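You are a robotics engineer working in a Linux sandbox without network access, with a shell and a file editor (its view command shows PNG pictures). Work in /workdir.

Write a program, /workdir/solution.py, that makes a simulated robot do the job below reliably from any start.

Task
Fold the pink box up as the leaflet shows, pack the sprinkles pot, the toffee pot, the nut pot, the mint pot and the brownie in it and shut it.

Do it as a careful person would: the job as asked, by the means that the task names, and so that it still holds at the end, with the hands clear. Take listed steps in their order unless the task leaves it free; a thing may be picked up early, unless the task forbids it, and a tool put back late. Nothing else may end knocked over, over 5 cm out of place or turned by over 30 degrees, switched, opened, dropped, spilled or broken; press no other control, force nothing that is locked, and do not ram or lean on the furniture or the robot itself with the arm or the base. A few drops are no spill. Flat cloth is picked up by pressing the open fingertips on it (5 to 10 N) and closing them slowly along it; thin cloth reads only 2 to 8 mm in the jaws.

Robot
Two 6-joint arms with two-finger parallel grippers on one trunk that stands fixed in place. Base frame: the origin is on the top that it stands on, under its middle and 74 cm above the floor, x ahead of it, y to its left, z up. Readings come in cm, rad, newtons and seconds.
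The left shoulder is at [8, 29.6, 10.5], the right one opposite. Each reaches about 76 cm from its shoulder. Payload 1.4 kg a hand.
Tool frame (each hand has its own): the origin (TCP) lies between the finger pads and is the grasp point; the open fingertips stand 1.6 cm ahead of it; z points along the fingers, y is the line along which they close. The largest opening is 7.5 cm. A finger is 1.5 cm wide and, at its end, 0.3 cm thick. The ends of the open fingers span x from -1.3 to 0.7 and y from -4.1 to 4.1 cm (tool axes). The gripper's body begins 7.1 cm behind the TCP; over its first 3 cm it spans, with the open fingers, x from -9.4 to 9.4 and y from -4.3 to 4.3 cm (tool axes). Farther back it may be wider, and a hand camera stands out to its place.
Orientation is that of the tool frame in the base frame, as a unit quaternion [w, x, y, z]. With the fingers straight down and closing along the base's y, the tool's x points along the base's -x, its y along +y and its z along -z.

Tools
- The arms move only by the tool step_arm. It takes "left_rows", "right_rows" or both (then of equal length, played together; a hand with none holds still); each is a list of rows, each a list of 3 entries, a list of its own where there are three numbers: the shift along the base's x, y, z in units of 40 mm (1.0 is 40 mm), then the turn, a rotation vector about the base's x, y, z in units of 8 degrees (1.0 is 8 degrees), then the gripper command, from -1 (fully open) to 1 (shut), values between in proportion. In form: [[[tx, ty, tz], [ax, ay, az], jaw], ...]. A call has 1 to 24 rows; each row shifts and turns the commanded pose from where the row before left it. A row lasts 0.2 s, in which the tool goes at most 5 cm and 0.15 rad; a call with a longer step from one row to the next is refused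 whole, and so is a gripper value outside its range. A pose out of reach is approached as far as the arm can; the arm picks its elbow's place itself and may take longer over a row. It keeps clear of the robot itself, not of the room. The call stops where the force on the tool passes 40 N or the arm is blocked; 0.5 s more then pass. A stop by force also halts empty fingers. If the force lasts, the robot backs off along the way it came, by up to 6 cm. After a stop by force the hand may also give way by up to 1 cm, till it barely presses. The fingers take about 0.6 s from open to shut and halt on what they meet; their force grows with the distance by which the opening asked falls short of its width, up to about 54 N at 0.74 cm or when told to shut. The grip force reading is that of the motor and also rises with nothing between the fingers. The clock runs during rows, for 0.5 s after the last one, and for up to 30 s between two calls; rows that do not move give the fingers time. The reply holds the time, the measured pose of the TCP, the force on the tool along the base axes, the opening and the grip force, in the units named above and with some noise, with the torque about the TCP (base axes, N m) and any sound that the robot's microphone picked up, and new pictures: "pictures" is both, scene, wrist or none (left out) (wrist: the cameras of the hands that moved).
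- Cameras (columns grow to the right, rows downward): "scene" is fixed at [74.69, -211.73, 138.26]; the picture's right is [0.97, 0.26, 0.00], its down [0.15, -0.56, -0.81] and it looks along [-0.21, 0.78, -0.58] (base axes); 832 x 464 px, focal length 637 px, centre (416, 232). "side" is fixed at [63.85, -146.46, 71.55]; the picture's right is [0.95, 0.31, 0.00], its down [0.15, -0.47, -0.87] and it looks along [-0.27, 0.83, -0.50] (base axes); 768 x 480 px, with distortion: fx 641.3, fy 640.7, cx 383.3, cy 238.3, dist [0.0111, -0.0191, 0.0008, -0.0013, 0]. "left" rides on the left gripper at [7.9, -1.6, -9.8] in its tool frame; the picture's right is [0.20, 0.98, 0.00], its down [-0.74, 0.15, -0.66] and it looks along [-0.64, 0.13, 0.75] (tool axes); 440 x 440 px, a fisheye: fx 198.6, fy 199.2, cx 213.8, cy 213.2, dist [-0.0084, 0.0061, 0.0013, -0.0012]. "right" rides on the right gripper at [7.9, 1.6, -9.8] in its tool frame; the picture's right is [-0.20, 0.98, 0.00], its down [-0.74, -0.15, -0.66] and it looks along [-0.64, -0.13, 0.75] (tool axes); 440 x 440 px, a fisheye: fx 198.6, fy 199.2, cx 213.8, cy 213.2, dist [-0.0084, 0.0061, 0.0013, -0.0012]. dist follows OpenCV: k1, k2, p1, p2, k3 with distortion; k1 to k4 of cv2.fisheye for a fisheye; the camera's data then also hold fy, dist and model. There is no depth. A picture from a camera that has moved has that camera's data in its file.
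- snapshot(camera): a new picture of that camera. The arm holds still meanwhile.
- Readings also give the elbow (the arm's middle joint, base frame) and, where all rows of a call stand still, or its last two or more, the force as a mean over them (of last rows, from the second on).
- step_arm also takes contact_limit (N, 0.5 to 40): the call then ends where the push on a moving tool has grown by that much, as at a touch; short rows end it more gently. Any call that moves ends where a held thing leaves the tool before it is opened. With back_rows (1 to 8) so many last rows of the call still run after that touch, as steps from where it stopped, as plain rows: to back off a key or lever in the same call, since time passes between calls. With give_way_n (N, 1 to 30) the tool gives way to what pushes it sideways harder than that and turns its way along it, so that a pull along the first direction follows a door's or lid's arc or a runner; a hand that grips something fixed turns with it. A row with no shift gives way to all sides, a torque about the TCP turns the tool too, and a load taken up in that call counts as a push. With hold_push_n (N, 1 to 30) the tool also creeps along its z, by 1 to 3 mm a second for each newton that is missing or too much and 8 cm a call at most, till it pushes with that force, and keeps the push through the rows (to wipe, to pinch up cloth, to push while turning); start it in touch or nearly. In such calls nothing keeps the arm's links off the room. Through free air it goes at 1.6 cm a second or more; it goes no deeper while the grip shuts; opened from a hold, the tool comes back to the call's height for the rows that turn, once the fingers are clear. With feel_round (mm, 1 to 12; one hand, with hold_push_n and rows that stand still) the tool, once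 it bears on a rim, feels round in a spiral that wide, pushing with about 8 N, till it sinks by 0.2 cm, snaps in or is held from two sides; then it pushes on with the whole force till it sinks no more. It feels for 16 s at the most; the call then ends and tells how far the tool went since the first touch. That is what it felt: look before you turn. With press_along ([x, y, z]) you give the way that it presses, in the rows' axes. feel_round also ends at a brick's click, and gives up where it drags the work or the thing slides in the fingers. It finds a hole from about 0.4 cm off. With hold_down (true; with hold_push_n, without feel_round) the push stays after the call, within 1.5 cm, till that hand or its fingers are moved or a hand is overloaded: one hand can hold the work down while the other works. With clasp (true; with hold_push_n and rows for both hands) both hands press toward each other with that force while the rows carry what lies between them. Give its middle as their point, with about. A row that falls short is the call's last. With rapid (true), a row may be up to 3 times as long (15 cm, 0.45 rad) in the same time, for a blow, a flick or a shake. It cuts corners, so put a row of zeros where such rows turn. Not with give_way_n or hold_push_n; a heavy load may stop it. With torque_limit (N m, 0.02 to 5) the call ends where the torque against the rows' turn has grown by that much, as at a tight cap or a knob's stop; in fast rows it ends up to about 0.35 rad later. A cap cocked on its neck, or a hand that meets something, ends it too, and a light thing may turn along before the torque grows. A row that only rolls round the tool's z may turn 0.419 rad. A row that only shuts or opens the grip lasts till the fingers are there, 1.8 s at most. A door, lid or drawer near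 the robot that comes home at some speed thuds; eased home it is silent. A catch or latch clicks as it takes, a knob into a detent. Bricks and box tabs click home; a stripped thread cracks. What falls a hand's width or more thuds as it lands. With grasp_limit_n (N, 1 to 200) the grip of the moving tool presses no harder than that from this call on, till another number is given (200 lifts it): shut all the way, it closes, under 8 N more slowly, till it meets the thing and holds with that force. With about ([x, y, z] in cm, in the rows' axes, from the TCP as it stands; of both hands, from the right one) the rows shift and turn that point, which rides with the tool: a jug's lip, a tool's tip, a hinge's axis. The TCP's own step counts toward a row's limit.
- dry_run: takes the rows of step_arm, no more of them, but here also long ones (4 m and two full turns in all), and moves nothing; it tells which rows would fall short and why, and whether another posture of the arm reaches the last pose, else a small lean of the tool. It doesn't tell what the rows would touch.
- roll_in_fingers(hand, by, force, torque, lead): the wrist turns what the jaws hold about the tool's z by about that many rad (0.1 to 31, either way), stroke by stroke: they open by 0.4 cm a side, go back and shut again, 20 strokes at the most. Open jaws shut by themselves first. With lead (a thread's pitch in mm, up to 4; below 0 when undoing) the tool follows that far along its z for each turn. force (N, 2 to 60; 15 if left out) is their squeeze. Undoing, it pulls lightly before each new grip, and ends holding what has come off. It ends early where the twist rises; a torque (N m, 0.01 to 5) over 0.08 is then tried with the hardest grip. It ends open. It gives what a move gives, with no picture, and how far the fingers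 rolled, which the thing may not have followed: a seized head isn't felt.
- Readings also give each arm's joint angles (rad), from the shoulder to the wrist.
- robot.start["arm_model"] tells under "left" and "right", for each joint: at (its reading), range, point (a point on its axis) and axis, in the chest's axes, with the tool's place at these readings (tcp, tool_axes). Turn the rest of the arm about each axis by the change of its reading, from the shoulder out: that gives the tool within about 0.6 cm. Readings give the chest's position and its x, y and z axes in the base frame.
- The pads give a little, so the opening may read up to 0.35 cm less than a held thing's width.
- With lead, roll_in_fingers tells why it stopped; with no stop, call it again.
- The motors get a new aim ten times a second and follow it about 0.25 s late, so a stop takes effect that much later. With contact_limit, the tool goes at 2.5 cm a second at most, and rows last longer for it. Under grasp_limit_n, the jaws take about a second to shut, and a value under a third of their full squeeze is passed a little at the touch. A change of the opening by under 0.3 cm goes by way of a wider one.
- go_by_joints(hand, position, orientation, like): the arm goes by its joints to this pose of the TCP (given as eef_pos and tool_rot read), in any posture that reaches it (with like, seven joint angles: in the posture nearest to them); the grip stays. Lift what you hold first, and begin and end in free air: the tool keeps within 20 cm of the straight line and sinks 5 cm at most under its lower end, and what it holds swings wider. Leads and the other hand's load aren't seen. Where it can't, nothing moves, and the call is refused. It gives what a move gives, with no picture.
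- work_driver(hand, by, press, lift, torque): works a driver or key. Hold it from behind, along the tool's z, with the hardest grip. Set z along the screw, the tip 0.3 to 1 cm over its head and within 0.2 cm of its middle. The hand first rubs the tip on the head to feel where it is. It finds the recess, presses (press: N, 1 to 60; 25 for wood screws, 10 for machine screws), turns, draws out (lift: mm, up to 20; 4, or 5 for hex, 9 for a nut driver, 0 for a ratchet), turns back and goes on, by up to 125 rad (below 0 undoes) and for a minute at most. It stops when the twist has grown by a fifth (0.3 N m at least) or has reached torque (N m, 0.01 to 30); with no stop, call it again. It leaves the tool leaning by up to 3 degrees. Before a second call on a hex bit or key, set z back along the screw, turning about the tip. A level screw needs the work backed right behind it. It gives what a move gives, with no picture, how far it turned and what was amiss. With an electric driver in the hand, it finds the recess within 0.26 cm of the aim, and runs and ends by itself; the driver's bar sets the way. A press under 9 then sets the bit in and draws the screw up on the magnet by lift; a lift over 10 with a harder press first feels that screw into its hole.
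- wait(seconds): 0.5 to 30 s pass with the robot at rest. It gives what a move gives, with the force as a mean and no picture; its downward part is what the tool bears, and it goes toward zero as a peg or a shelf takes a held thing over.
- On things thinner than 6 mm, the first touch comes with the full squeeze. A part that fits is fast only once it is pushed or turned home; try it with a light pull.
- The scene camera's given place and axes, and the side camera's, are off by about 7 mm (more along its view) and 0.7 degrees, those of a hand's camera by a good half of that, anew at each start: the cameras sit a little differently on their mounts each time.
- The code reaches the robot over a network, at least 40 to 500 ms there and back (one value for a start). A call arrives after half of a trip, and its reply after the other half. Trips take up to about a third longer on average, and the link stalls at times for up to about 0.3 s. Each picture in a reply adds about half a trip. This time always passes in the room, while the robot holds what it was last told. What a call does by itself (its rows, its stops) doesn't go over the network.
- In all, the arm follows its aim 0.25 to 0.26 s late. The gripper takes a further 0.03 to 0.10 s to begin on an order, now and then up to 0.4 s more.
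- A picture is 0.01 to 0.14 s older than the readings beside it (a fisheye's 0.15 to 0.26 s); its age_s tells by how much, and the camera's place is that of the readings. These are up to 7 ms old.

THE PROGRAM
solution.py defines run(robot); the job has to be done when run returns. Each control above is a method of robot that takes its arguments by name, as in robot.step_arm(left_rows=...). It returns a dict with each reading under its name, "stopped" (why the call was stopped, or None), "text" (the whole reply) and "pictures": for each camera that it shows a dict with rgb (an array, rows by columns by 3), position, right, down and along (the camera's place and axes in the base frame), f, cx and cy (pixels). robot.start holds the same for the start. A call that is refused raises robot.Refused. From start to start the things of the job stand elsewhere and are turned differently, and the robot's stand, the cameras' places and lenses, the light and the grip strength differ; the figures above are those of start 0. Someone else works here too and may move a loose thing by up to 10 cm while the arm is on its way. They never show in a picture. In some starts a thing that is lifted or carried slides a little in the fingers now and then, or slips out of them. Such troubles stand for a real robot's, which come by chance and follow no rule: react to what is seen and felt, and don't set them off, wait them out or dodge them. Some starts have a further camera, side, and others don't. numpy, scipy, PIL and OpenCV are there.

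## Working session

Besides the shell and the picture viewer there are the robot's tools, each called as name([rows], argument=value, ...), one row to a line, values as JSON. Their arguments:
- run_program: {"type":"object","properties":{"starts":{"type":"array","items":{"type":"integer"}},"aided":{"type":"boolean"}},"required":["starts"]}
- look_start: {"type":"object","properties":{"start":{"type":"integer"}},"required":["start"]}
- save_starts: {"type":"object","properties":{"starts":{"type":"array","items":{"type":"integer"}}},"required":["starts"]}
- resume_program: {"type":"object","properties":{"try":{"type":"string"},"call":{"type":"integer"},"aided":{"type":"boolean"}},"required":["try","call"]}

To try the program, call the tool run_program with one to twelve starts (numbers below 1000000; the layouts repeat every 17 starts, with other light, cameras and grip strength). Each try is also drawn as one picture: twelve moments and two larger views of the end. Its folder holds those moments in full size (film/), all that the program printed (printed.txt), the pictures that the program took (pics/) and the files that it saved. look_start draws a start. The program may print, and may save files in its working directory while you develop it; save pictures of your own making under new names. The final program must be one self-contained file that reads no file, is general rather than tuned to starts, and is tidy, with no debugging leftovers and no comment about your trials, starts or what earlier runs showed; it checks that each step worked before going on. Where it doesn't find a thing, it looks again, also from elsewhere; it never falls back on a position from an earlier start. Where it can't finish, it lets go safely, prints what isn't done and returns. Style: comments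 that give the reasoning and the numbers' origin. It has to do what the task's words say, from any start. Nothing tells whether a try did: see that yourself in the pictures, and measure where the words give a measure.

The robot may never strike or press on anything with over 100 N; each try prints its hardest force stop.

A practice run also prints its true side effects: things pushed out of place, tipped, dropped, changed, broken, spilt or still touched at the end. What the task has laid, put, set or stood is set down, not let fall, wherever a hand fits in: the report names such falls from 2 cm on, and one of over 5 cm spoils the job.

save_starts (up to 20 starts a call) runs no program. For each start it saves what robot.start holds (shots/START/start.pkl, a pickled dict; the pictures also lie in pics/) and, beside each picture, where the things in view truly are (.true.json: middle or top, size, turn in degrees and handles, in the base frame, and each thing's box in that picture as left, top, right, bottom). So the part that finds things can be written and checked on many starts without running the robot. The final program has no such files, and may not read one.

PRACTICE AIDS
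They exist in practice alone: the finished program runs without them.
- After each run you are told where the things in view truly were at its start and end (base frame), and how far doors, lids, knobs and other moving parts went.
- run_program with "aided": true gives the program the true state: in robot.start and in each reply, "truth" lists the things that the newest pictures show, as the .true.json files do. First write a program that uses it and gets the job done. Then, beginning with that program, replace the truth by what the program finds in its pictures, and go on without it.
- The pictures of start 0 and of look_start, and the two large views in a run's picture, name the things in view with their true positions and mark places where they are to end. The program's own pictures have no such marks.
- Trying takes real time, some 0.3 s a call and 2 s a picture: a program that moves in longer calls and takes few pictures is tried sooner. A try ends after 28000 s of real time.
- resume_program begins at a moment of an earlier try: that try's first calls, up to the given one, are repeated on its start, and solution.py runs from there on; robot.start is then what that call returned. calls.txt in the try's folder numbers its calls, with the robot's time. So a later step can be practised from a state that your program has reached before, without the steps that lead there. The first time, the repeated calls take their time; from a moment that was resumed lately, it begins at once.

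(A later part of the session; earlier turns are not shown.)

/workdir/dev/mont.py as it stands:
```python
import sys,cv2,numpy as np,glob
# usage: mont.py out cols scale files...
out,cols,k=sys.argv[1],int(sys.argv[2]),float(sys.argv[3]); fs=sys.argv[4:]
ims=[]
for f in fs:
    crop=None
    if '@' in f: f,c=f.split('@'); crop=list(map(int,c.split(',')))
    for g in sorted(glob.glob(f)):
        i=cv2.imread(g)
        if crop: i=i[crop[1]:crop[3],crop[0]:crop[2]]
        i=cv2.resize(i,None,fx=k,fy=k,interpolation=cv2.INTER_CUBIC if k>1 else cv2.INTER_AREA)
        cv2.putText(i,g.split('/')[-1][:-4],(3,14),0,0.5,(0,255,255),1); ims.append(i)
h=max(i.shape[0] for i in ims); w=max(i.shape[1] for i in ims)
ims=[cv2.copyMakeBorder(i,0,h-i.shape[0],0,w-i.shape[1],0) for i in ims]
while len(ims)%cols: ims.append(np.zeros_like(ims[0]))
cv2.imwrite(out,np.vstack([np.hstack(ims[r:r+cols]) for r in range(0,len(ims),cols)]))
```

```bash
cd /workdir && cat src/00_head.py src/20_hand.py
```

```text
import math

import cv2
import numpy as np
from scipy.spatial.transform import Rotation

X, Y, Z = np.eye(3)


class GiveUp(Exception):
    """A step cannot be done; the text says which."""


class Stopped(Exception):
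    """A move has not got to its end."""


def unit(v):
    v = np.asarray(v, float)
    return v / np.linalg.norm(v)


def exp(v):
    """Rotation matrix of a rotation vector in radians."""
    return cv2.Rodrigues(np.asarray(v, float))[0]


def log(R):
    return Rotation.from_matrix(R).as_rotvec()


def rot(axis, degrees):
    return exp(unit(axis) * math.radians(degrees))


def frame(z, x):
    """Tool axes with the fingers along z and the camera as near to x as can be."""
    z = unit(z)
    x = unit(x - z * (x @ z))
    return np.stack([x, np.cross(z, x), z], 1)


def heading(degrees):
    return np.array([math.cos(math.radians(degrees)), math.sin(math.radians(degrees)), 0.0])


def bearing(v):
    return math.degrees(math.atan2(v[1], v[0]))


def wrap(degrees, period=360):
    return (degrees + period / 2) % period - period / 2


# ---------------------------------------------------------------- the arm's geometry
# Lengths and ranges are those of robot.start["arm_model"] for the right arm.
# The left arm is its mirror image and is worked in a mirrored world.
SHOULDER = np.array([6.0, -30.0, 10.5])
UPPER_ARM, FOREARM, FOREARM_BEND, WRIST_LINK = 26.4, 25.224, 0.2402, 7.4
WRIST_TO_TCP = np.array([4.4, 0.0, 16.62])
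JOINT_LOW = np.array([-2.583, -1.536, FOREARM_BEND, -1.536, 0.035, -2.059])
JOINT_HIGH = np.array([3.019, 2.059, 3.054, 1.536, 3.107, 2.059])


def joints(p, R):
    """Joint angles for a tool pose, with each joint's axis and a point on it."""
    wrist = p - R @ WRIST_TO_TCP
    w = wrist - SHOULDER
    q1 = math.atan2(w[1], w[0])
    out, side = np.array([math.cos(q1), math.sin(q1), 0]), np.array([-math.sin(q1), math.cos(q1), 0])
    z = R[:, 2]
    pitch = math.atan2(z @ out, z[2]) % (2 * math.pi)
    link = math.sin(pitch) * out + math.cos(pitch) * Z
    u, v = (w - WRIST_LINK * link) @ out - 2, (w - WRIST_LINK * link)[2]
    cos_elbow = (u * u + v * v - UPPER_ARM ** 2 - FOREARM ** 2) / (2 * UPPER_ARM * FOREARM)
    elbow = math.acos(min(1, max(-1, cos_elbow)))
    q2 = math.atan2(u, v) - math.atan2(FOREARM * math.sin(elbow), UPPER_ARM + FOREARM * math.cos(elbow))
    q3 = elbow + FOREARM_BEND
    x0 = math.cos(pitch) * out - math.sin(pitch) * Z
    y0 = np.cross(z, x0)
    q = np.array([q1, q2, q3, pitch - q2 - q3, math.acos(min(1, max(-1, z @ side))),
                  math.atan2(R[:, 0] @ y0, R[:, 0] @ x0)])
    p2 = SHOULDER + 2 * out
    p3 = p2 + UPPER_ARM * (math.sin(q2) * out + math.cos(q2) * Z)
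    return q, np.array([Z, side, side, side, x0, z]), np.array([SHOULDER, p2, p3, wrist - WRIST_LINK * link, wrist, wrist])


def forward(q):
    """The tool pose for these joint angles."""
    out, side = heading(math.degrees(q[0])), heading(math.degrees(q[0]) + 90)
    def along(angle): return math.sin(angle) * out + math.cos(angle) * Z
    pitch = q[1] + q[2] + q[3]
    wrist = SHOULDER + 2 * out + UPPER_ARM * along(q[1]) + FOREARM * along(q[1] + q[2] - FOREARM_BEND) + WRIST_LINK * along(pitch)
    z = math.sin(q[4]) * along(pitch) + math.cos(q[4]) * side
    R = exp(q[5] * z) @ frame(z, along(pitch + math.pi / 2))
    return wrist + R @ WRIST_TO_TCP, R


def outward(p):
    """The level direction from the shoulder to this point."""
    return unit((p - SHOULDER) * [1, 1, 0])


def margin(p, R):
    """How far (rad) the nearest joint is from its stop, or the hand's camera from the arm's own foot (15 cm count as 1)."""
    q = joints(p, R)[0]; camera = p + R @ [7.9, 1.6, -9.8] - SHOULDER
    return min((q - JOINT_LOW).min(), (JOINT_HIGH - q).min(), (math.hypot(*camera[:2]) - 9.5) / 15)



# N cm per rad, measured by pressing a fingertip on the table.
STIFFNESS = np.array([200.0, 300, 350, 18, 17, 8]) * 100


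def loaded(p, R, force, point):
    """The pose to ask for, so that the soft joints stand at (p, R) while the tool presses with this force at this point."""
    _, axes, at = joints(p, R)
    give = np.cross(axes, point - at) @ force / STIFFNESS
    for j in range(5, -1, -1):
        H = exp(give[j] * axes[j])
        p, R = at[j] + H @ (p - at[j]), H @ R
    return p, R

# ---------------------------------------------------------------- one hand
TIP = 1.6
MIRROR = np.diag([1.0, -1.0, 1.0])
# State of the calibration: 6 joint offsets, 3 sags, camera mount (3 turns, 3 shifts), box x, y, yaw, its creases.
JOINTS, SAG, TURN, SHIFT, BOX, FOLDS = slice(0, 6), slice(6, 9), slice(9, 12), slice(12, 15), slice(15, 18), slice(18, None)
STATE = 18 + len(CREASES)


# The hand's outermost points in tool axes: open fingertips, body, camera.
HULL = np.array([(x, y, z) for y in (-4.3, 4.3) for x, z in ((0, 1.7), (-9.4, -7.1), (2, -7.1))] + [(10, y, -9) for y in (-1, 4)])


def lowest(p, R):
    return p[2] + (HULL @ R[2]).min()


def hover(p, R, over):
    """This pose raised till the hand is so high over the table; tilted outward where the wrist's stop calls for it."""
    for tilt in range(0, 50, 4):
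        Q = rot(np.cross(outward(p), Z), tilt) @ R
        q = p + Z * max(0, over - lowest(p, Q))
        if margin(q, Q) > 0.05: return q, Q
    return p + Z * max(0, over - lowest(p, R)), R


def mirrored(name):
    return name[:-1] + {'L': 'R', 'R': 'L'}.get(name[-1], name[-1])


class Hand:
    """Moves one arm in true coordinates, and learns from the box how these differ from the readings."""
    def __init__(s, robot, name):
        s.robot, s.name = robot, name
        s.M = MIRROR if name == 'left' else np.eye(3)
        s.x = np.zeros(STATE); s.x[SAG] = np.radians([0.14, 0.27, 0.55])
        s.P = np.diag(np.r_[np.radians([1.0, 2, 2, 2.5, 2.5, 3]), np.radians([0.06, 0.12, 0.3]), np.radians([0.5] * 3), [0.4] * 3, 2, 2, 0.1, [0.002] * len(CREASES)] ** 2)
        s.read(robot.start); s.sync(); s.gap = s.opening; s.limit = None

    def read(s, reply):
        s.reply = reply; w, *v = reply[s.name + '_tool_rot']
        s.read_p = s.M @ np.array(reply[s.name + '_eef_pos'], float)
        s.read_R = s.M @ Rotation.from_quat([*v, w]).as_matrix() @ s.M
        s.force = s.M @ np.array(reply[s.name + '_wrist_force'], float)
        s.opening = reply[s.name + '_opening']

    def picture(s, pic):
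        if s.name == 'right': return pic
        pic = dict(pic, rgb=np.ascontiguousarray(pic['rgb'][:, ::-1]), cx=pic['rgb'].shape[1] - 1 - pic['cx'])
        for key, sign in (('position', 1), ('right', -1), ('down', 1), ('along', 1)): pic[key] = sign * MIRROR @ pic[key]
        if pic.get('model') == 'radial': pic['dist'] = np.array(pic['dist']) * [1, 1, 1, -1, 1]
        return pic

    @staticmethod
    def levers(p, R):
        _, axes, at = joints(p, R)
        masses = ((1.2, (at[1] + at[2]) / 2, 1), (1.0, (at[2] + at[3]) / 2, 2), (0.6, at[4], 3), (0.9, p - 12 * R[:, 2], 3))
        out = np.cross(axes[1], Z)
        return axes, at, np.array([sum(0.0981 * m * ((c - at[j]) @ out) for m, c, last in masses if j <= last) for j in (1, 2, 3)])

    def bent(s, p, R, sign):
        """Reading -> truth (sign 1), truth -> reading (sign -1)."""
        axes, at, torque = s.levers(p, R); d = s.x[JOINTS].copy(); d[1:4] += s.x[SAG] * torque
        for j in range(5, -1, -1):
            H = exp(sign * d[j] * axes[j]); p, R = at[j] + H @ (p - at[j]), H @ R
        return p, R

    def pose(s): return s.bent(s.read_p, s.read_R, 1)

    def sync(s):
        s.cmd = s.read_p, s.read_R; s.bias = np.zeros(6)

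    def aim(s): return s.bent(*s.cmd, 1)

    def move(s, way, speed=3.0, turn=7.0, rest=0, picture=False, trimmed=False, may_stop=False, **options):
        """Through the poses (place, axes, gap; None: as before) at cm and degrees a row. Returns why it stopped."""
        p0, R0 = s.aim(); g0 = s.gap; steps = []
        if way and not trimmed: s.bias = np.zeros(6)
        for p, R, g in way:
            p, R, g = (p0 if p is None else p + s.bias[:3]), (R0 if R is None else exp(s.bias[3:]) @ R), (g0 if g is None else g)
            r = log(R @ R0.T); n = max(1, math.ceil(max(np.linalg.norm(p - p0) / speed, math.degrees(np.linalg.norm(r)) / turn) - 1e-6))
            steps += [(*s.bent(p0 + (p - p0) * t, exp(r * t) @ R0, -1), g0 + (g - g0) * t) for t in np.arange(1, n + 1) / n]
            p0, R0, g0 = p, R, g
        steps += [steps[-1] if steps else (*s.cmd, s.gap)] * rest
        CHECK(s, steps)
        while steps:
            part, steps, rows = steps[:24], steps[24:], []
            for p, R, g in part:
                turned = log(s.M @ R @ s.cmd[1].T @ s.M)
                # The jaws make a change of under 0.3 cm by way of a wider opening, which would let go.
                if abs(g - s.gap) < 0.33 and 0 < g < 7.4: g = s.gap
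                rows.append([(s.M @ (p - s.cmd[0]) / 4).tolist(), (np.degrees(turned) / 8).tolist(), float(np.clip(1 - g / 3.75, -1, 1))])
                s.cmd, s.gap = (p, R), g
            s.read(s.robot.step_arm(**{s.name + '_rows': rows}, pictures='wrist' if picture and not steps else 'none', **options))
            why = s.reply['stopped'] or ('out of reach' if 'out of reach' in s.reply['text'] else None)
            if why:
                s.sync(); break
        if way or why: SHOW(s)
        if why and not may_stop: raise Stopped(why)
        return why

    def go(s, p=None, R=None, gap=None, **options): return s.move([(p, R, gap)], **options)

    def note_lag(s):
        q, Q = s.pose(); a, A = s.aim(); s.bias = np.r_[a - q, log(A @ Q.T)]

    def trim(s, p, R, **options):
        """In free air: take out what the joints' friction left of the way."""
        s.note_lag()
        return s.go(p, R, rest=1, trimmed=True, **options)

    def press(s, way, **options):
        """A move against card that is not gripped: the robot may take its sliding for a lost load, and stop."""
        bias = s.bias
        for pose in way:
            for last in (False, False, True):
                s.bias = bias; why = s.go(*pose, trimmed=True, may_stop=not last, **options)
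                if not why: break
                if 'left the tool' not in why: raise Stopped(why)

    def track(s, way, most=26.0, **options):
        """Push something that gives: each step asks for as much more as the soft arm fell short at the last one."""
        for pose in way:
            s.note_lag(); s.press([pose], **{'speed': 2.0, 'turn': 8.0, **options}); TIPS(s, pose)
            if np.linalg.norm(s.force) > most: raise Stopped('the card does not give')

    def settle(s, p, R, gap=None, within=0.13, **options):
        why = s.go(p, R, gap, **options)
        for _ in range(3):
            if why or np.linalg.norm(s.pose()[0] - p) < within: break
            why = s.trim(p, R)
        return why

    def travel(s, p, R, gap=None, over=9.0, **options):
        """Up, across by the joints (which keeps them off their stops), and down to this pose."""
        a, b = hover(*s.pose(), over), hover(p, R, over)
        qa, qb = joints(*a)[0], joints(*b)[0]
        n = max(1, math.ceil(np.abs(qb - qa).max() / 0.12))
        across = [hover(*forward(qa + (qb - qa) * t), over) for t in np.arange(1, n + 1) / n]
        return s.move([(*a, None)] + [(*q, gap) for q in across] + [(p, R, gap)], **{'speed': 4.0, 'turn': 8.0, **options})

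    def withdraw(s, back, up=0.0, gap=None, **options):
        """Back along the fingers, and up."""
        p, R = s.pose(); p1 = p - back * R[:, 2]
        return s.move([(*hover(q, R, -9), gap) for q in (p1, p1 + up / 2 * Z, p1 + up * Z)[back == 0:3 if up else 1]], **options)

    def draw_in(s, toward=None):
        """Fold the arm to 25 cm from its shoulder, where it can swing past the leaflet; then swing it to this bearing."""
        for b in [joints(*s.pose())[0][0]] + ([] if toward is None else [math.radians(toward)]):
            s.travel(*forward([b, -0.37, 1.94, 1.07, math.pi / 2, 0]), 7.5, grasp_limit_n=200)

    # ---- the box frame
    def box(s): return np.array([*s.x[BOX][:2], 0.0]), rot(Z, math.degrees(s.x[BOX][2]))

    def at(s, *q):
        c, B = s.box(); return c + B @ np.array(q, float).ravel()

    def dir(s, *v): return s.box()[1] @ np.array(v, float).ravel()

    def on(s, panel, p, R, box=None, **angles):
        """Where a pose given on the flat blank gets to with this panel, for the box's present or given place."""
        Rs, ts = placements({**s.angles, **angles}); k = NAMES.index(panel); c, B = box or s.box()
        return c + B @ (Rs[k] @ np.array(p, float) + ts[k]), B @ Rs[k] @ R

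    def put(s, box):
        s.x[BOX] = *box[0][:2], math.radians(bearing(box[1][:, 0]))

    @property
    def angles(s): return dict(zip(CREASES, np.degrees(s.x[FOLDS])))

    def expect(s, spread=8.0, **angles):
        """These creases have been bent to about these angles."""
        for name, a in angles.items():
            i = 18 + CREASES.index(name); s.x[i] = math.radians(a)
            s.P[i, :] = s.P[:, i] = 0; s.P[i, i] = math.radians(spread) ** 2

    def hear(s, other):
        """Take over what the other hand knows of the box; in the mirrored world left and right change places."""
        s.x[BOX] = other.x[BOX] * [1, -1, -1] + [0, 0, math.pi]
        s.P[BOX, :] = s.P[:, BOX] = 0; s.loosen(1.5, 2.5)
        s.expect(1.5, **{mirrored(n): a for n, a in other.angles.items()})

    def loosen(s, cm, degrees):
        s.P[BOX, BOX] += np.diag([cm, cm, math.radians(degrees)]) ** 2

    # ---- seeing
    def view(s, fresh=True):
        if fresh: s.move([], rest=1, picture=True)
        pic = s.picture(s.reply['pictures'][s.name]); told = Camera(pic)
        v = View(pic); v.opening = s.opening; v.read_pose = s.read_p, s.read_R
        v.mount = s.read_R.T @ (told.p - s.read_p), s.read_R.T @ told.R
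        s.place(v)
        v.block(hand_outline(s.opening, v, v.tool_R, v.tool_p))
        return v

    def place(s, v):
        v.tool_p, v.tool_R = s.bent(*v.read_pose, 1)
        v.p, v.R = v.tool_p + v.tool_R @ (v.mount[0] + s.x[SHIFT]), v.tool_R @ exp(s.x[TURN]) @ v.mount[1]

    def learn_mount(s, views):
        """The fingertips' place in the picture tells how the camera sits on its mount."""
        for side in (-1, 1):
            for _ in range(2):
                found = []
                for v in views:
                    tip = APEX * [1, side, 1] + [0, side * v.opening / 2, 0]
                    def pixel(x): return v.lens((tip - v.mount[0] - x[SHIFT]) @ exp(x[TURN]) @ v.mount[1])
                    a = find_apex(v, pixel(s.x))
                    if a is not None: found.append(a - pixel(s.x))
            if not found: continue
            H = np.stack([(pixel(s.x + 1e-4 * e) - pixel(s.x)) / 1e-4 for e in np.eye(STATE)], 1)
            K = s.P @ H.T @ np.linalg.inv(H @ s.P @ H.T + 0.7 ** 2 * np.eye(2))
            s.x = s.x + K @ np.median(found, 0); s.P = s.P - K @ H @ s.P

    def fit(s, v):
        """Lay the box on this picture, and learn from it. The box stands on the table and the hand is free."""
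        s.place(v); c, B = s.box(); axes, at, torque = s.levers(v.tool_p, v.tool_R)
        H = np.zeros((6, STATE)); H[:, JOINTS] = np.vstack([axes.T, np.cross(axes, v.p - at).T])
        H[:, SAG] = H[:, 1:4] * torque; H[:3, TURN] = H[3:, SHIFT] = v.tool_R
        H[3:5, 15:17] = -np.eye(2); H[:, 17] = -np.r_[Z, np.cross(Z, v.p - c)]
        H = np.vstack([B.T @ H[:3], B.T @ H[3:], np.eye(STATE)[FOLDS]])
        # What the model leaves out acts mostly as play in the wrist.
        play = H[:, 3:6] * math.radians(0.2)
        C = H @ s.P @ H.T + play @ play.T + np.diag([math.radians(0.1) ** 2] * 3 + [0.06 ** 2] * 3 + [math.radians(0.2) ** 2] * len(CREASES))
        f = fit_card(v, B.T @ v.R, B.T @ (v.p - c), C, s.angles, (30, 22, 14, 8, 5, 3, 2.5))
        if f is None: return None
        K = s.P @ H.T @ np.linalg.inv(C)
        s.x = s.x + K @ f['x']; s.P = s.P - K @ (C - f['cov']) @ K.T; s.P = (s.P + s.P.T) / 2
        return f

    def study(s, views, moved=(1.0, 2.0), **unsure):
        """Fit the views after something has moved. unsure: crease -> angles that it may have, the likeliest first."""
        s.loosen(*moved); x, P = s.x.copy(), s.P.copy()
        def attempt(guess):
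            s.x, s.P = x.copy(), P.copy(); s.expect(**guess)
            fits = [s.fit(v) for v in views]
            return sum(f['score'] for f in fits if f), guess, s.x, s.P, fits
        top = attempt({name: guesses[0] for name, guesses in unsure.items()})
        for name, guesses in unsure.items():
            for a in guesses[1:]:
                other = attempt({**top[1], name: a})
                if other[0] > top[0] + 4: top = other
        _, _, s.x, s.P, fits = top
        FIT(s, views, fits, unsure)
        return fits
```

```bash
cd /workdir && cat src/10_vision.py && cat dev/hooks.py dev/common.py dev/e1.py && cat q.sh r.sh b.sh && ls runs/050_start3 runs/050_start3/pics | head -70
```

```text
# ---------------------------------------------------------------- cameras
class Camera:
    """A picture with its lens; R (columns: right, down, along) and p place it."""
    def __init__(s, pic):
        s.rgb = pic['rgb']; s.pic = pic
        s.p = np.array(pic['position'], float)
        u, _, vt = np.linalg.svd(np.stack([pic['right'], pic['down'], pic['along']], 1).astype(float))
        s.R = u @ vt
        s.f = np.array([pic['f'], pic.get('fy', pic['f'])]); s.c = np.array([pic['cx'], pic['cy']])
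        s.model = pic.get('model'); s.k = pic.get('dist')
    def lens(s, Q):
        x, y, z = Q[..., 0], Q[..., 1], Q[..., 2]
        if s.model == 'fisheye':
            r = np.hypot(x, y) + 1e-9; t = np.arctan2(r, z); k = s.k; t2 = np.minimum(t * t, 2.0)
            g = t * (1 + t2 * (k[0] + t2 * (k[1] + t2 * (k[2] + t2 * k[3])))) / r
            a, b = x * g, y * g
        else:
            z = np.maximum(z, 1e-3); a, b = x / z, y / z
            if s.model == 'radial':
                k1, k2, p1, p2, k3 = s.k; r2 = np.minimum(a * a + b * b, 1.5); g = 1 + r2 * (k1 + r2 * (k2 + r2 * k3))
                a, b = a * g + 2 * p1 * a * b + p2 * (r2 + 2 * a * a), b * g + p1 * (r2 + 2 * b * b) + 2 * p2 * a * b
        return np.stack([a, b], -1) * s.f + s.c
    def project(s, P): return s.lens((np.asarray(P, float) - s.p) @ s.R)
    def local_rays(s, uv):
        want = (np.asarray(uv, float) - s.c) / s.f; ab = want.copy()
        for _ in range(6):
            if s.model == 'fisheye':
                t = np.linalg.norm(ab, axis=-1, keepdims=True) + 1e-9
                Q = np.concatenate([ab / t * np.sin(t), np.cos(t)], -1)
            else:
                Q = np.concatenate([ab, np.ones_like(ab[..., :1])], -1)
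            ab += want - (s.lens(Q) - s.c) / s.f
        return Q / np.linalg.norm(Q, axis=-1, keepdims=True)
    def rays(s, uv): return s.local_rays(uv) @ s.R.T
    def on_plane(s, uv, z):
        d = s.rays(uv); return s.p + d * ((z - s.p[2]) / d[..., 2:3])
def sample(img, uv):
    uv = np.asarray(uv, np.float32); sh = uv.shape[:-1]; uv = uv.reshape(-1, 2)
    n = len(uv); pad = -n % 256
    m = np.vstack([uv, np.zeros((pad, 2), np.float32)]).reshape(-1, 256, 2)
    out = cv2.remap(img, m[..., 0], m[..., 1], cv2.INTER_LINEAR, borderMode=cv2.BORDER_REPLICATE)
    return out.reshape(n + pad, -1)[:n].reshape(sh + img.shape[2:])
# ---------------------------------------------------------------- the blank
# Box frame: origin on the table under the middle of the base, +y toward the lid, z up.
CARD = 0.3
def make_panels():
    """name -> (parent, point on the crease, direction from the crease to the free edge, outline)."""
    def both(half): return half + [(-x, y) for x, y in half[::-1]]
    P = {'base': (None, None, None, both([(8.65, -9.15), (8.65, 9.15)])),
         'front': ('base', (0, -9.15), (0, -1), both([(8.65, -14.27), (8.65, -9.15)])),
         'top': ('front', (0, -14.27), (0, -1), both([(8.3, -14.94), (8.35, -14.27)])),
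         'inner': ('top', (0, -14.94), (0, -1), both([(3.05, -19.8), (3.1, -20.1), (6.3, -20.1), (6.35, -19.8), (8.05, -19.8), (8.3, -14.94)])),
         'back': ('base', (0, 9.15), (0, 1), both([(8.65, 9.15), (8.65, 14.28)])),
         'lid': ('back', (0, 14.28), (0, 1), both([(8.25, 14.28), (8.25, 31.6)])),
         'flap': ('lid', (0, 31.6), (0, 1), both([(7.75, 31.6), (7.0, 35.8)]))}
    for s, n in ((-1, 'L'), (1, 'R')):
        def m(points): return [(s * x, y) for x, y in points]
        P['side' + n] = ('base', (s * 8.65, 0), (s, 0), m([(8.65, -8.8), (13.8, -8.8), (13.8, 8.8), (8.65, 8.8)]))
        for e, w in ((-1, 'earF'), (1, 'earB')):
            P[w + n] = ('side' + n, (0, e * 8.8), (0, e), m([(9.05, e * 8.8), (13.6, e * 8.8), (13.6, e * 12.75), (12.65, e * 14.72), (9.05, e * 14.72)]))
        P['wing' + n] = ('lid', (s * 8.25, 0), (s, 0), m([(8.25, 14.85), (9.0, 15.0), (10.0, 15.65), (10.8, 16.5), (11.8, 18.0), (12.6, 19.6), (12.6, 29.3), (8.25, 31.0)]))
    return P
PANELS = make_panels()
NAMES = list(PANELS)
CREASES = NAMES[1:]
SLOTS = [[(s * 2.92, -8.73), (s * 6.53, -8.73), (s * 6.53, -8.28), (s * 2.92, -8.28)] for s in (-1, 1)]
GRID, CORNER = 20, np.array([-15.0, -21.0])
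def make_map():
    ids = np.full((58 * GRID, 30 * GRID), -1, np.int16)
    for i, poly in [(i, PANELS[n][3]) for i, n in enumerate(NAMES)] + [(-1, q) for q in SLOTS]:
        cv2.fillPoly(ids, [np.round((np.array(poly) - CORNER) * GRID).astype(np.int32)], i)
    return ids
ID_MAP = make_map()
def panel_at(xy):
    ij = np.round(np.clip((np.asarray(xy) - CORNER) * GRID, 0, np.array(ID_MAP.shape[::-1]) - 1)).astype(int)
    return ID_MAP[ij[..., 1], ij[..., 0]]
def make_edges(step=0.45):
    """Points along every outline: panel, place, outward normal, kind (0 cut, 1 crease, 2 slit)."""
    out = []
    for i, poly, hole in [(i, PANELS[n][3], False) for i, n in enumerate(NAMES)] + [(0, q, True) for q in SLOTS]:
        poly = np.array(poly, float); nxt = np.roll(poly, -1, 0)
        turn = np.sign(np.sum(poly[:, 0] * nxt[:, 1] - poly[:, 1] * nxt[:, 0])) * (-1 if hole else 1)
        for a, b in zip(poly, nxt):
            L = np.linalg.norm(b - a)
            if L < 0.4: continue
            n = turn * np.array([b[1] - a[1], a[0] - b[0]]) / L; k = max(1, int(L / step))
            for t in (np.arange(k) + 0.5) / k:
                q = a + (b - a) * t; j = panel_at(q + 0.1 * n)
                if j >= 0:
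                    if PANELS[NAMES[j]][0] == NAMES[i] and 'top' not in (NAMES[i], NAMES[j]): out.append([i, *q, *n, 1])
                else: out.append([i, *q, *n, 0])
    out = np.array(out)
    return out[:, 0].astype(int), out[:, 1:3], out[:, 3:5], out[:, 5].astype(int)
E_PANEL, E_XY, E_NORMAL, E_KIND = make_edges()
def axis_of(name):
    _, at, out, _ = PANELS[name]
    return np.array([*at, CARD / 2]), np.array([out[1], -out[0], 0.0])
def placements(angles):
    """Rotation and shift of each panel (flat place -> box frame) for these crease angles in degrees."""
    Rs, ts = [np.eye(3)], [np.zeros(3)]
    for name in NAMES[1:]:
        k = NAMES.index(PANELS[name][0]); at, ax = axis_of(name); H = rot(ax, angles.get(name, 0.0))
        Rs.append(Rs[k] @ H); ts.append(Rs[k] @ (at - H @ at) + ts[k])
    return np.array(Rs), np.array(ts)
def first_hit(Rs, ts, eye, d):
    """Distance along the rays d to the nearest card face, and its panel (-1: none)."""
    o = np.einsum('kji,kj->ki', Rs, eye - ts); dl = np.einsum('kji,nj->kni', Rs, d)
    dz = np.where(np.abs(dl[..., 2]) < 1e-6, 1e-6, dl[..., 2]); best = np.full(dz.shape, np.inf)
    for face in (0.0, CARD / 2, CARD):
        t = (face - o[:, 2:3]) / dz
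        hit = (t > 0) & (panel_at(o[:, None, :2] + t[..., None] * dl[..., :2]) == np.arange(len(Rs))[:, None])
        best = np.where(hit, np.minimum(best, t), best)
    t = best.min(0)
    return t, np.where(np.isfinite(t), best.argmin(0), -1)
def descendants(name):
    out = [name]
    for n in NAMES:
        if PANELS[n][0] in out: out.append(n)
    return [NAMES.index(n) for n in out]
class View(Camera):
    def __init__(s, pic):
        super().__init__(pic)
        im = s.rgb.astype(np.float32); h, w = im.shape[:2]
        s.light = cv2.GaussianBlur(im.mean(2), (0, 0), 0.7)
        s.pink = cv2.GaussianBlur(im[..., 0] + im[..., 2] - 2 * im[..., 1], (0, 0), 0.8)
        s.open = np.zeros((h, w), np.uint8)
        if s.model == 'fisheye': cv2.circle(s.open, tuple(np.round(s.c).astype(int)), 214, 1, -1)
        else: s.open[:] = 1
        s.open[:2] = s.open[-2:] = 0; s.open[:, :2] = s.open[:, -2:] = 0
        s.open = s.open.astype(np.float32)
    def block(s, polygons):
        for poly in polygons: cv2.fillPoly(s.open, [np.round(poly).astype(np.int32)], 0)
def edge_points(view, R, p, angles):
    """The model's edges as the camera (R, p in the box frame) would see them."""
    Rs, ts = placements(angles); Rk, tk = Rs[E_PANEL], ts[E_PANEL]
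    eye = np.einsum('nji,nj->ni', Rk, p - tk); above = eye[:, 2] > CARD / 2
    # Where a cut along the flutes shows, the pink ends at the far face of the card; a cut across them is not pink.
    facing = (np.sum((eye[:, :2] - E_XY) * E_NORMAL, 1) > 0) & (E_KIND == 0) & (np.abs(E_NORMAL[:, 0]) < 0.7)
    flat = np.column_stack([E_XY, np.where(above ^ facing, CARD, 0.0)])
    P = np.einsum('nij,nj->ni', Rk, flat) + tk
    along = np.einsum('nij,nj->ni', Rk[:, :, :2], E_NORMAL[:, ::-1] * [-1, 1])
    mid = np.einsum('nij,nj->ni', Rk, np.column_stack([E_XY - 0.3 * E_NORMAL, np.full(len(P), CARD / 2)])) + tk
    uv = view.lens((P - p) @ R); tang = view.lens((P + 0.1 * along - p) @ R) - uv
    size = np.linalg.norm(tang, axis=1) + 1e-9
    n = tang[:, ::-1] * [-1, 1] / size[:, None]
    n *= np.where(np.sum(n * (view.lens((mid - p) @ R) - uv), 1) > 0, -1, 1)[:, None]
    dist = np.linalg.norm(P - p, axis=1)
    seen = (sample(view.open, uv) > 0.99) & (((P - p) @ R)[:, 2] > 0.2 * dist) & (size > 0.12)
    k = np.flatnonzero(seen)
    near, who = first_hit(Rs, ts, p, view.local_rays(uv[k] - 1.0 * n[k]) @ R.T)
    far, behind = first_hit(Rs, ts, p, view.local_rays(uv[k] + 1.5 * n[k]) @ R.T)
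    ok = (who == E_PANEL[k]) & ((E_KIND[k] == 1) | (far > dist[k] + 0.2))
    k, behind = k[ok], behind[ok]
    return dict(k=k, P=P[k], uv=uv[k], n=n[k], behind=behind, Rs=Rs, ts=ts, dist=dist[k])
def search(view, e, reach, fine):
    """Offset along each normal to the best edge in the picture, and its weight."""
    step = 0.5 if reach < 6 else 1.0; s = np.arange(-reach - 3, reach + 3 + 1e-6, step); m = int(round(3 / step))
    uv = e['uv'][:, None] + s[None, :, None] * e['n'][:, None]
    pink, light, free = sample(view.pink, uv), sample(view.light, uv), sample(view.open, uv)
    def at(a, d): d = int(round(d / step)); return a[:, m + d:a.shape[1] - m + d]
    free = np.minimum(at(free, -2), at(free, 2)) > 0.99
    inside = at(light, -2) + 8
    kind = E_KIND[e['k']]; cut = (kind == 0) & (e['behind'] < 0)
    score = np.zeros_like(inside)
    score[cut] = ((at(pink, -1) - at(pink, 1)) / np.maximum(at(pink, -3), 15) * (at(pink, -2) / inside > 0.18) * (at(pink, 3) < 0.7 * at(pink, -3)))[cut] / 0.5
    if fine:
        both = (at(pink, -2) / inside > 0.18) & (at(pink, 2) / (at(light, 2) + 8) > 0.18)
        crease = kind == 1; over = (kind == 0) & ~cut
        score[crease] = ((at(light, -3) + at(light, 3) - 2 * at(light, 0)) / inside * both)[crease] / 0.12
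        score[over] = (np.abs(at(light, -1) - at(light, 1)) / inside * both)[over] / 0.08
    score *= free; off = s[m:len(s) - m]
    i = np.argmax(np.minimum(score, 1.5) * (1 - 0.3 * (off / reach) ** 2) + 0.01 * score, 1); row = np.arange(len(i))
    i = np.clip(i, 1, len(off) - 2)
    for _ in range(3): i = np.clip(i + (score[row, i + 1] > score[row, i]) - (score[row, i - 1] > score[row, i]), 1, len(off) - 2)
    a, b, c = score[row, i - 1], score[row, i], score[row, i + 1]
    good = (b > 0.4) & (b >= a) & (b >= c)
    return off[i] + step * 0.5 * (a - c) / np.minimum(a - 2 * b + c, -1e-6) * good, np.where(good, np.minimum(b, 1), 0) * np.where(cut, 1, 0.6)
def fit_card(view, R, p, cov, angles, reaches):
    """Camera pose in the box frame and crease angles that lay the model on the picture; cov is their spread beforehand."""
    angles = dict(angles); names = CREASES; x = np.zeros(6 + len(names)); prior = np.linalg.inv(cov)
    for reach in reaches:
        e = edge_points(view, R, p, angles)
        if len(e['k']) < 8: return None
        d, w = search(view, e, reach, reach < 6)
        Q = (e['P'] - p) @ R
        G = np.stack([np.sum((view.lens(Q + 0.01 * a) - e['uv']) * e['n'], 1) / 0.01 for a in np.eye(3)], 1) @ R.T
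        cols = [np.cross(G, e['P'] - p), -G]
        for n in names:
            k = NAMES.index(n); at, ax = axis_of(n)
            move = np.cross(e['Rs'][k] @ ax, e['P'] - e['Rs'][k] @ at - e['ts'][k])
            cols.append((np.sum(G * move, 1) * np.isin(E_PANEL[e['k']], descendants(n)))[:, None])
        J = np.hstack(cols); dx = np.zeros(len(x)); noise = max(reach / 8, 0.5)
        for wide in (6, 3, 2, 1.5, 1.2, 1.2):
            W = w / (1 + ((d - J @ dx) / (noise * wide)) ** 2) ** 2 / (2 * noise) ** 2
            A = J.T @ (J * W[:, None]) + prior
            dx = np.linalg.solve(A, J.T @ (W * d) - prior @ x)
        x += dx; R = exp(dx[:3]) @ R; p = p + dx[3:6]
        for n, a in zip(names, dx[6:]): angles[n] = angles.get(n, 0.0) + math.degrees(a)
    res = d - J @ dx; hit = (w > 0) & (np.abs(res) < 1.2)
    # An outline against the table nearly always shows; a crease or an edge against other card often does not.
    plain = (E_KIND[e['k']] == 0) & (e['behind'] < 0)
    score = np.where(plain, np.where(hit, 1.0, -1.0), np.where(hit, 0.6, -0.25)).sum()
    return dict(R=R, p=p, angles=angles, e=e, res=res, hit=hit, plain=plain, score=score, cov=np.linalg.inv(A), x=x)
def hand_outline(opening, view, tool_R, tool_p, grow=0.45):
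    """Picture polygons that the hand itself covers."""
    out = []
    def px(P): return view.project(np.array(P, float) @ tool_R.T + tool_p)
    for s in (-1, 1):
        h = opening / 2; pts = []
        for z, x0, x1, t in ((1.6 + grow, -1.3, 0.7, 0.3), (-1, -2.8, 1.0, 1.2), (-4, -5, 1.4, 2.2), (-7, -6, 1.8, 3.2)):
            pts += [(x, s * y, z) for x in (x0 - grow, x1 + grow) for y in (h - grow, h + t + grow)]
        out.append(cv2.convexHull(px(pts).astype(np.float32))[:, 0])
    out.append(np.array([(110, 285), (335, 275), (335, 350), (300, 440), (170, 440), (110, 345)]) - [214, 213] + view.c)
    return out
APEX = np.array([0.6, 0.15, 1.6])
def find_apex(view, guess):
    """The topmost point of the dark finger near this pixel, or None if the ground behind it is dark too."""
    k = 4; us, vs = np.meshgrid(np.arange(-22, 22, 1 / k), np.arange(-18, 26, 1 / k))
    patch = sample(view.light, np.stack([us, vs], -1) + guess)
    dark = np.percentile(patch[-10 * k:], 12); bright = np.percentile(patch[:8 * k], 40)
    if bright < 1.7 * dark + 10: return None
    n, label, stats, _ = cv2.connectedComponentsWithStats((patch < 0.6 * dark + 0.4 * bright).astype(np.uint8))
    if n < 2: return None
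    rows, cols = np.nonzero(label == 1 + np.argmax(stats[1:, 4]))
    top = rows < rows.min() + 2 * k
    if rows.min() == 0 or np.ptp(cols[top]) > 7 * k or np.ptp(cols[rows < rows.min() + 8 * k]) > 13 * k: return None
    return guess + [us[0, 0] + cols[top].mean() / k, vs[0, 0] + rows.min() / k]

# ======== development hooks
import pickle, sys, os, time
np.set_printoptions(precision=2,suppress=True,linewidth=200)
class Counted:
    def __init__(s,robot,n=0): s.robot=robot; s.n=n; s.start=robot.start; s.Refused=robot.Refused; s.truth={}; s.note(robot.start)
    def note(s,r):
        s.fresh=[t['name'] for t in r.get('truth') or []]
        for t in r.get('truth') or []: s.truth[t['name']]=t
    def __getattr__(s,k):
        f=getattr(s.robot,k)
        def g(**kw):
            s.n+=1; r=f(**kw); s.note(r); return r
        return g
def where():
    f=sys._getframe(2)
    while f.f_code.co_name in ('move','go','trim','fit','look','travel','settle','glance','draw_in','track','withdraw','press'): f=f.f_back
    return f'{f.f_code.co_name}:{f.f_lineno}'
def capsules(p,R,M):
    _,_,at=joints(p,R); c=[(at[1],at[2],3.5),(at[2],at[3],3.5),(at[3],at[4],3.5),(at[4],at[4]+4.4*R[:,0],3.5),(p-16.6*R[:,2],p-9*R[:,2],4),(p+R@[-8,0,-8.6],p+R@[3,0,-8.6],2.5),(p+R@[3,0,-10],p+R@[9,1.6,-11],2.5),(p-7*R[:,2],p,2)]
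    return [(M@a,M@b,r) for a,b,r in c]
def clearance(A,B):
    t=np.linspace(0,1,9)[:,None]; best=(99,)
    for i,(a,b,r) in enumerate(A):
        for j,(c,d,s) in enumerate(B):
            v=np.linalg.norm((a+(b-a)*t)[:,None]-(c+(d-c)*t)[None],axis=2).min()-r-s
            if v<best[0]: best=(round(v,1),i,j)
    return best
LAST={}
def CHECK(h,steps):
    o=LAST.get('left' if h.name=='right' else 'right')
    if o and steps:
        c=min(clearance(capsules(p,R,h.M),o) for p,R,g in steps[::2]+steps[-1:])
        if c[0]<5: print('   !! other arm',*c,where())
    if steps: LAST[h.name]=capsules(*steps[-1][:2],h.M)
    m=[margin(p,R) for p,R,g in steps]
    if m and min(m)<0.02: i=int(np.argmin(m)); print('   !! margin',round(min(m),2),'row',i,'of',len(m),where(),joints(*steps[i][:2])[0])
    worst=99
    for p,R,g in steps:
        P=(np.vstack([HULL,[(4+a,b,-16.6) for a in(-4,4) for b in (-4,4)]])@R.T+p)@h.M; S,N=.707*(P[:,0]-P[:,1]),.707*(P[:,0]+P[:,1])
        worst=min(worst,np.max([17.5-S,S-62,P[:,2]-27,.89*(16.5+.085*(S-18)+.5*P[:,2]-N)],0).min())
    if worst<3: print('   !! leaflet',round(worst,1),h.name,where())
    def low(p,R,g):
        H=HULL.copy(); k=H[:,2]>0; H[k,1]*=(g/2+.3)/4.3; return p[2]+(H@R[2]).min()
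    if steps and min(low(*q) for q in steps)<-2: print('   !! low',round(min(low(*q) for q in steps),2),where())
LOG=[]
def SHOW(h):
    LOG.append((h.cmd,h.read_p,h.read_R,h.force,h.M[1,1]*h.M@np.array(h.reply[h.name+'_torque']),h.reply['stopped']))
    if type(h.robot.robot).__name__!='Mock': pickle.dump(LOG,open('moves.pkl','wb'))
    r=h.reply; p,R=h.pose(); a,A=h.aim(); c,B=h.box()
    extra=[l[:150] for l in r['text'].split('\n') if l and not l.startswith(('left_','right_','chest','clock','stop','picture')) and 'allow a turn' not in l]
    print(f"#{h.robot.n}{h.name[0]} {where():15s} t={r['clock']:.0f} box{B.T@(p-c)} err{B.T@(p-a)} r{np.degrees(B.T@log(R@A.T)).round(1)} F{(B.T@h.force).round(0)} o={h.opening}/{h.gap:.2f} g={r[h.name+'_grip_force']} {(r['stopped'] or '')[:110]}",extra or '')
SHORT={'left side':'sideL','right side':'sideR','left front ear':'earFL','right front ear':'earFR','left back ear':'earBL','right back ear':'earBR','front wall':'front','wall top':'top','inner wall':'inner','back wall':'back','lid':'lid','lid flap':'flap','left lid wing':'wingL','right lid wing':'wingR'}
def TRUTH(h):
    if not hasattr(h.robot,'fresh'): return ''
    out=[]
    for n in h.robot.fresh:
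        t=h.robot.truth[n]
        if 'moves' in t and abs(t['now'])>1.4: out.append(f"{SHORT.get(n[9:],n)}={t['now']:.0f}")
        elif n=='pink box': out.append(f"BOX{t['centre']} {t['yaw']:.0f} tilt{t['tilt']}".replace(', ',','))
    return ' '.join(sorted(out))
def draw_fit(view,f,k=2):
    im=cv2.resize(view.rgb[...,::-1],None,fx=k,fy=k,interpolation=cv2.INTER_CUBIC).copy()
    if f:
        e=edge_points(view,f['R'],f['p'],f['angles']); hit=set(f['e']['k'][f['hit']])
        for uv,i in zip(e['uv'],e['k']):
            cv2.circle(im,tuple(np.round((uv+.5)*k*16-8).astype(int)),14,(0,255,0) if i in hit else (0,0,255),-1,cv2.LINE_AA,4)
    return im
def FIT(h,views,fits,free):
    sd=dict(zip(CREASES,np.degrees(np.sqrt(np.diag(h.P)[FOLDS])))); A=h.angles
    print(f"#{h.robot.n}    fit {h.name[0]}",' '.join(f"{f['hit'][f['plain']].sum()}/{f['plain'].sum()}+{f['hit'][~f['plain']].sum()}/{(~f['plain']).sum()}" if f else 'none' for f in fits),f"box{h.x[BOX][:2].round(1)} {math.degrees(h.x[17]):.1f}",' '.join(f"{n}={A[n]:.0f}~{sd[n]:.1f}" for n in free),'| T:',TRUTH(h))
    if type(h.robot.robot).__name__!='Mock': cv2.imwrite(f'fit{h.robot.n:03d}.jpg',np.hstack([draw_fit(v,f,1.4) for v,f in zip(views,fits)]))
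def SAVE(tag,*hands,**more):
    d=[{k:v for k,v in h.__dict__.items() if k not in('robot','reply')} for h in hands]; robot=hands[0].robot
    if type(robot.robot).__name__!='Mock': pickle.dump((robot.n,d,more),open(f'state_{tag}.pkl','wb'))
    print(f'=== saved {tag} at call {robot.n}')
def LOAD(robot,path):
    n,d,more=pickle.loads(bytes.fromhex(STATES[path])); robot=Counted(robot,n)
    if isinstance(d,dict): d=[d]
    hands=[Hand(robot,d[0]['name']),Hand(robot,'left' if d[0]['name']=='right' else 'right')]
    for h,e in zip(hands,d):
        if 'angles' in e:
            h.x[:18]=e.pop('x'); h.P[:18,:18]=e.pop('P'); h.expect(0.1,**e.pop('angles'))
        h.__dict__.update(e); LAST[h.name]=capsules(*h.cmd,h.M)
    return hands
def BEGIN(robot):
    robot=Counted(robot); t=robot.truth['pink box']; h=Hand(robot,'right' if t['centre'][1]<0 else 'left')
    m=h.M[1,1]; h.x[BOX]=t['centre'][0],m*t['centre'][1],math.radians(t['yaw'] if m>0 else 180-t['yaw']); return h
def PEEK(h,cam='side'):
    r=h.robot.snapshot(camera=cam); print(f'#{h.robot.n}    peek',TRUTH(h))
def TIPS(h,w):
    p,R=h.pose(); c,B=h.box()
    def tips(p,R,g): return np.array([B.T@(p+REACH*R[:,2]+k*g/2*R[:,1]-c) for k in(-1,1)])
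    T=tips(p,R,h.opening); print('      tips',*T.round(1),'off',*(T-tips(*w)).round(1))
def down(h,pitch=0,lean=0,roll=0):
    """fingers down, camera toward the lid; pitch: tips away from the lid; lean: tips toward box +x"""
    return rot(h.dir(0,-1,0),lean)@rot(h.dir(-1,0,0),pitch)@frame(-Z,h.dir(Y))@rot(Z,roll)
def calibrate(h):
    views=[]
    for x,y,z,pi,le,ro in [(0,0,12,5,0,0),(0,-12,8,20,0,0),(6,0,6,10,25,0),(0,-8,7,5,0,70),(-8,-2,5,25,-25,0),(0,-8,6,10,0,-60),(0,4,5,-10,0,0),(0,-4,18,30,0,0)]:
        h.go(h.at(x,y,z),down(h,pi,le,ro),rest=0)
        v=h.view(); views.append(v)
        if len(views)==1: h.learn_mount(views)
        h.study([v],(0,0))
    h.learn_mount(views)
def run(robot):
    try: job(robot)
    except (Stopped,GiveUp) as e:
        import traceback; print('ABORT',repr(e)[:200],[f'{f.name}:{f.lineno}' for f in traceback.extract_tb(e.__traceback__)][1:])
def job(robot):
    h,g=LOAD(robot,'046_start3/state_c.pkl')
    roll_front(h)
    SAVE('d',h,g)
sh p.sh 260 | sed 's/earBL=[0-9]* //; s/earBR=[0-9]* //; s/tilt0 //; s/BOX.[^ ]* [0-9]* //; s/  */ /g; s/\. / /g; s/\.\]/]/g' | cut -c1-${1:-170}
sh q.sh 190 | sed 's/box\[.*F\[/F[/; s/ [a-z_]*:\([0-9]*\) t=[0-9]*/ \1/; s/#[0-9]* peek//' | paste -sd' ' | sed 's/ #\([0-9]*\)/\n#\1/g; s/  */ /g' | cut -c1-${1:-220}
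cat src/[0-8]*.py dev/hooks.py dev/common.py $1 > solution.py
python3 - $1 <<'P'
import re,sys
open('solution.py','a').write('\nSTATES='+repr({p:open('runs/'+p,'rb').read().hex() for p in re.findall(r"LOAD\(robot,'([^']+)'",open(sys.argv[1]).read())})+'\n')
P
runs/050_start3:
calls.txt
film
film.png
moves.pkl
pics
printed.txt
solution.py

runs/050_start3/pics:
286_right.json
286_right.png
290_side.json
290_side.png
292_side.json
292_side.png
294_side.json
294_side.png
296_side.json
296_side.png
298_side.json
298_side.png
300_side.json
300_side.png
302_side.json
302_side.png
304_side.json
304_side.png
306_side.json
306_side.png
308_side.json
308_side.png
310_side.json
310_side.png
312_side.json
312_side.png
```

```bash
cd /workdir && ls runs/050_start3/pics | tail -30 | tr '\n' ' '; sh r.sh; python3 dev/mont.py m.png 4 3 'runs/050_start3/pics/*_side.png@320,180,440,290'
```

```text
286_right.json 286_right.png 290_side.json 290_side.png 292_side.json 292_side.png 294_side.json 294_side.png 296_side.json 296_side.png 298_side.json 298_side.png 300_side.json 300_side.png 302_side.json 302_side.png 304_side.json 304_side.png 306_side.json 306_side.png 308_side.json 308_side.png 310_side.json 310_side.png 312_side.json 312_side.png runs/050_start3 23:11:50
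#235r 871 F[-0 2 -1] o=3.26/3.30 g=0.0 
#236r 871 F[-0 -1 0] o=3.26/3.30 g=0.1 
#237r 872 F[-1 -3 0] o=3.26/3.30 g=0.2 tips [ 0.2 -18 1.5] [ 0.2 -15.1 2.9] off [-0.1 0.1 -0.3] [-0.1 0 -0.3] earFL=63 earFR=62 front=16 inner=5 sideR=65 top=54
#239r 872 F[-0 -3 0] o=3.26/3.30 g=0.0 tips [ 0.4 -17.5 2.9] [ 0.4 -14.5 4.2] off [ 0.1 -0.1 -0 ] [ 0.1 -0.1 -0 ] earFL=63 earFR=62 front=23 inner=5 sideR=65 top=54
#241r 872 F[ 1 -5 0] o=3.25/3.30 g=0.2 tips [ 0.4 -17 3.8] [ 0.4 -14 5 ] off [ 0.1 -0.4 -0 ] [ 0.1 -0.4 -0.1] earFL=63 earFR=62 front=30 inner=5 sideR=65 top=55
#243r 872 F[-0 -5 1] o=3.25/3.30 g=0.0 tips [ 0.5 -15.8 4.7] [ 0.4 -12.7 5.8] off [ 0.2 -0.1 0 ] [ 0.1 -0.1 -0 ] earFL=70 earFR=62 front=41 inner=5 sideR=65 top=62
#245r 872 F[-0 -4 1] o=3.24/3.30 g=0.0 tips [ 0.5 -14.7 5.3] [ 0.5 -11.6 6.3] off [ 0.2 -0.2 0 ] [ 0.2 -0.2 -0 ] earFL=74 earFR=68 front=47 inner=6 sideR=65 top=70
#247r 872 F[ 0 -3 1] o=3.24/3.30 g=0.0 tips [ 0.5 -13.6 5.7] [ 0.5 -10.5 6.6] off [ 0.2 -0.2 0 ] [ 0.2 -0.2 -0 ] earFL=78 earFR=79 front=57 inner=6 sideR=65 top=72
#249r 872 F[ 1 -4 2] o=3.24/3.30 g=0.0 tips [ 0.5 -12.3 5.9] [ 0.4 -9.1 6.7] off [ 0.2 -0.1 0.1] [ 0.1 -0.1 0 ] earFL=85 earFR=92 front=69 inner=6 sideR=66 top=72
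#251r 872 F[-0 -4 7] o=3.25/3.30 g=0.0 tips [ 0.4 -11.9 5.8] [ 0.4 -8.7 6.7] off [0.1 0 0.2] [ 0.1 -0 0.2] earFL=91 earFR=99 front=73 inner=6 sideR=66 top=71
#253r 872 F[ 0 -4 7] o=3.25/3.30 g=0.4 tips [ 0.3 -11 5.6] [ 0.3 -7.9 6.5] off [-0 0.7 0.2] [0 0.6 0.2] earFL=104 earFR=113 front=82 inner=6 sideR=69 top=72
#255r 872 F[-0 -2 9] o=3.27/3.30 g=0.4 tips [ 0.3 -10.7 5.4] [ 0.3 -7.6 6.3] off [0 0.6 0.2] [0 0.6 0.3] earFL=110 earFR=120 front=86 inner=6 sideR=71 top=72
#257r 872 F[ 2 -2 14] o=3.31/3.30 g=1.2 tips [ 0.3 -10 5 ] [ 0.3 -6.9 6 ] off [-0 1 0.1] [-0 0.9 0.3] earFL=122 earFR=134 front=94 inner=6 sideR=77 top=72
#259r 872 F[-1 -4 24] o=3.31/3.30 g=2.2 tips [ 0.3 -10 4.9] [ 0.3 -6.8 5.9] off [-0 0.6 0.4] [-0 0.5 0.4] earFL=123 earFR=135 front=94 inner=6 sideR=77 top=72
#261r 872 F[-2 -4 18] o=3.26/3.30 g=0.5 stopped in row 1 (right hand): the force on the tool passed its limit at 45 N (the readings ABORT Stopped('stopped in row 1 (right hand): the force on the tool passed its limit at 
```

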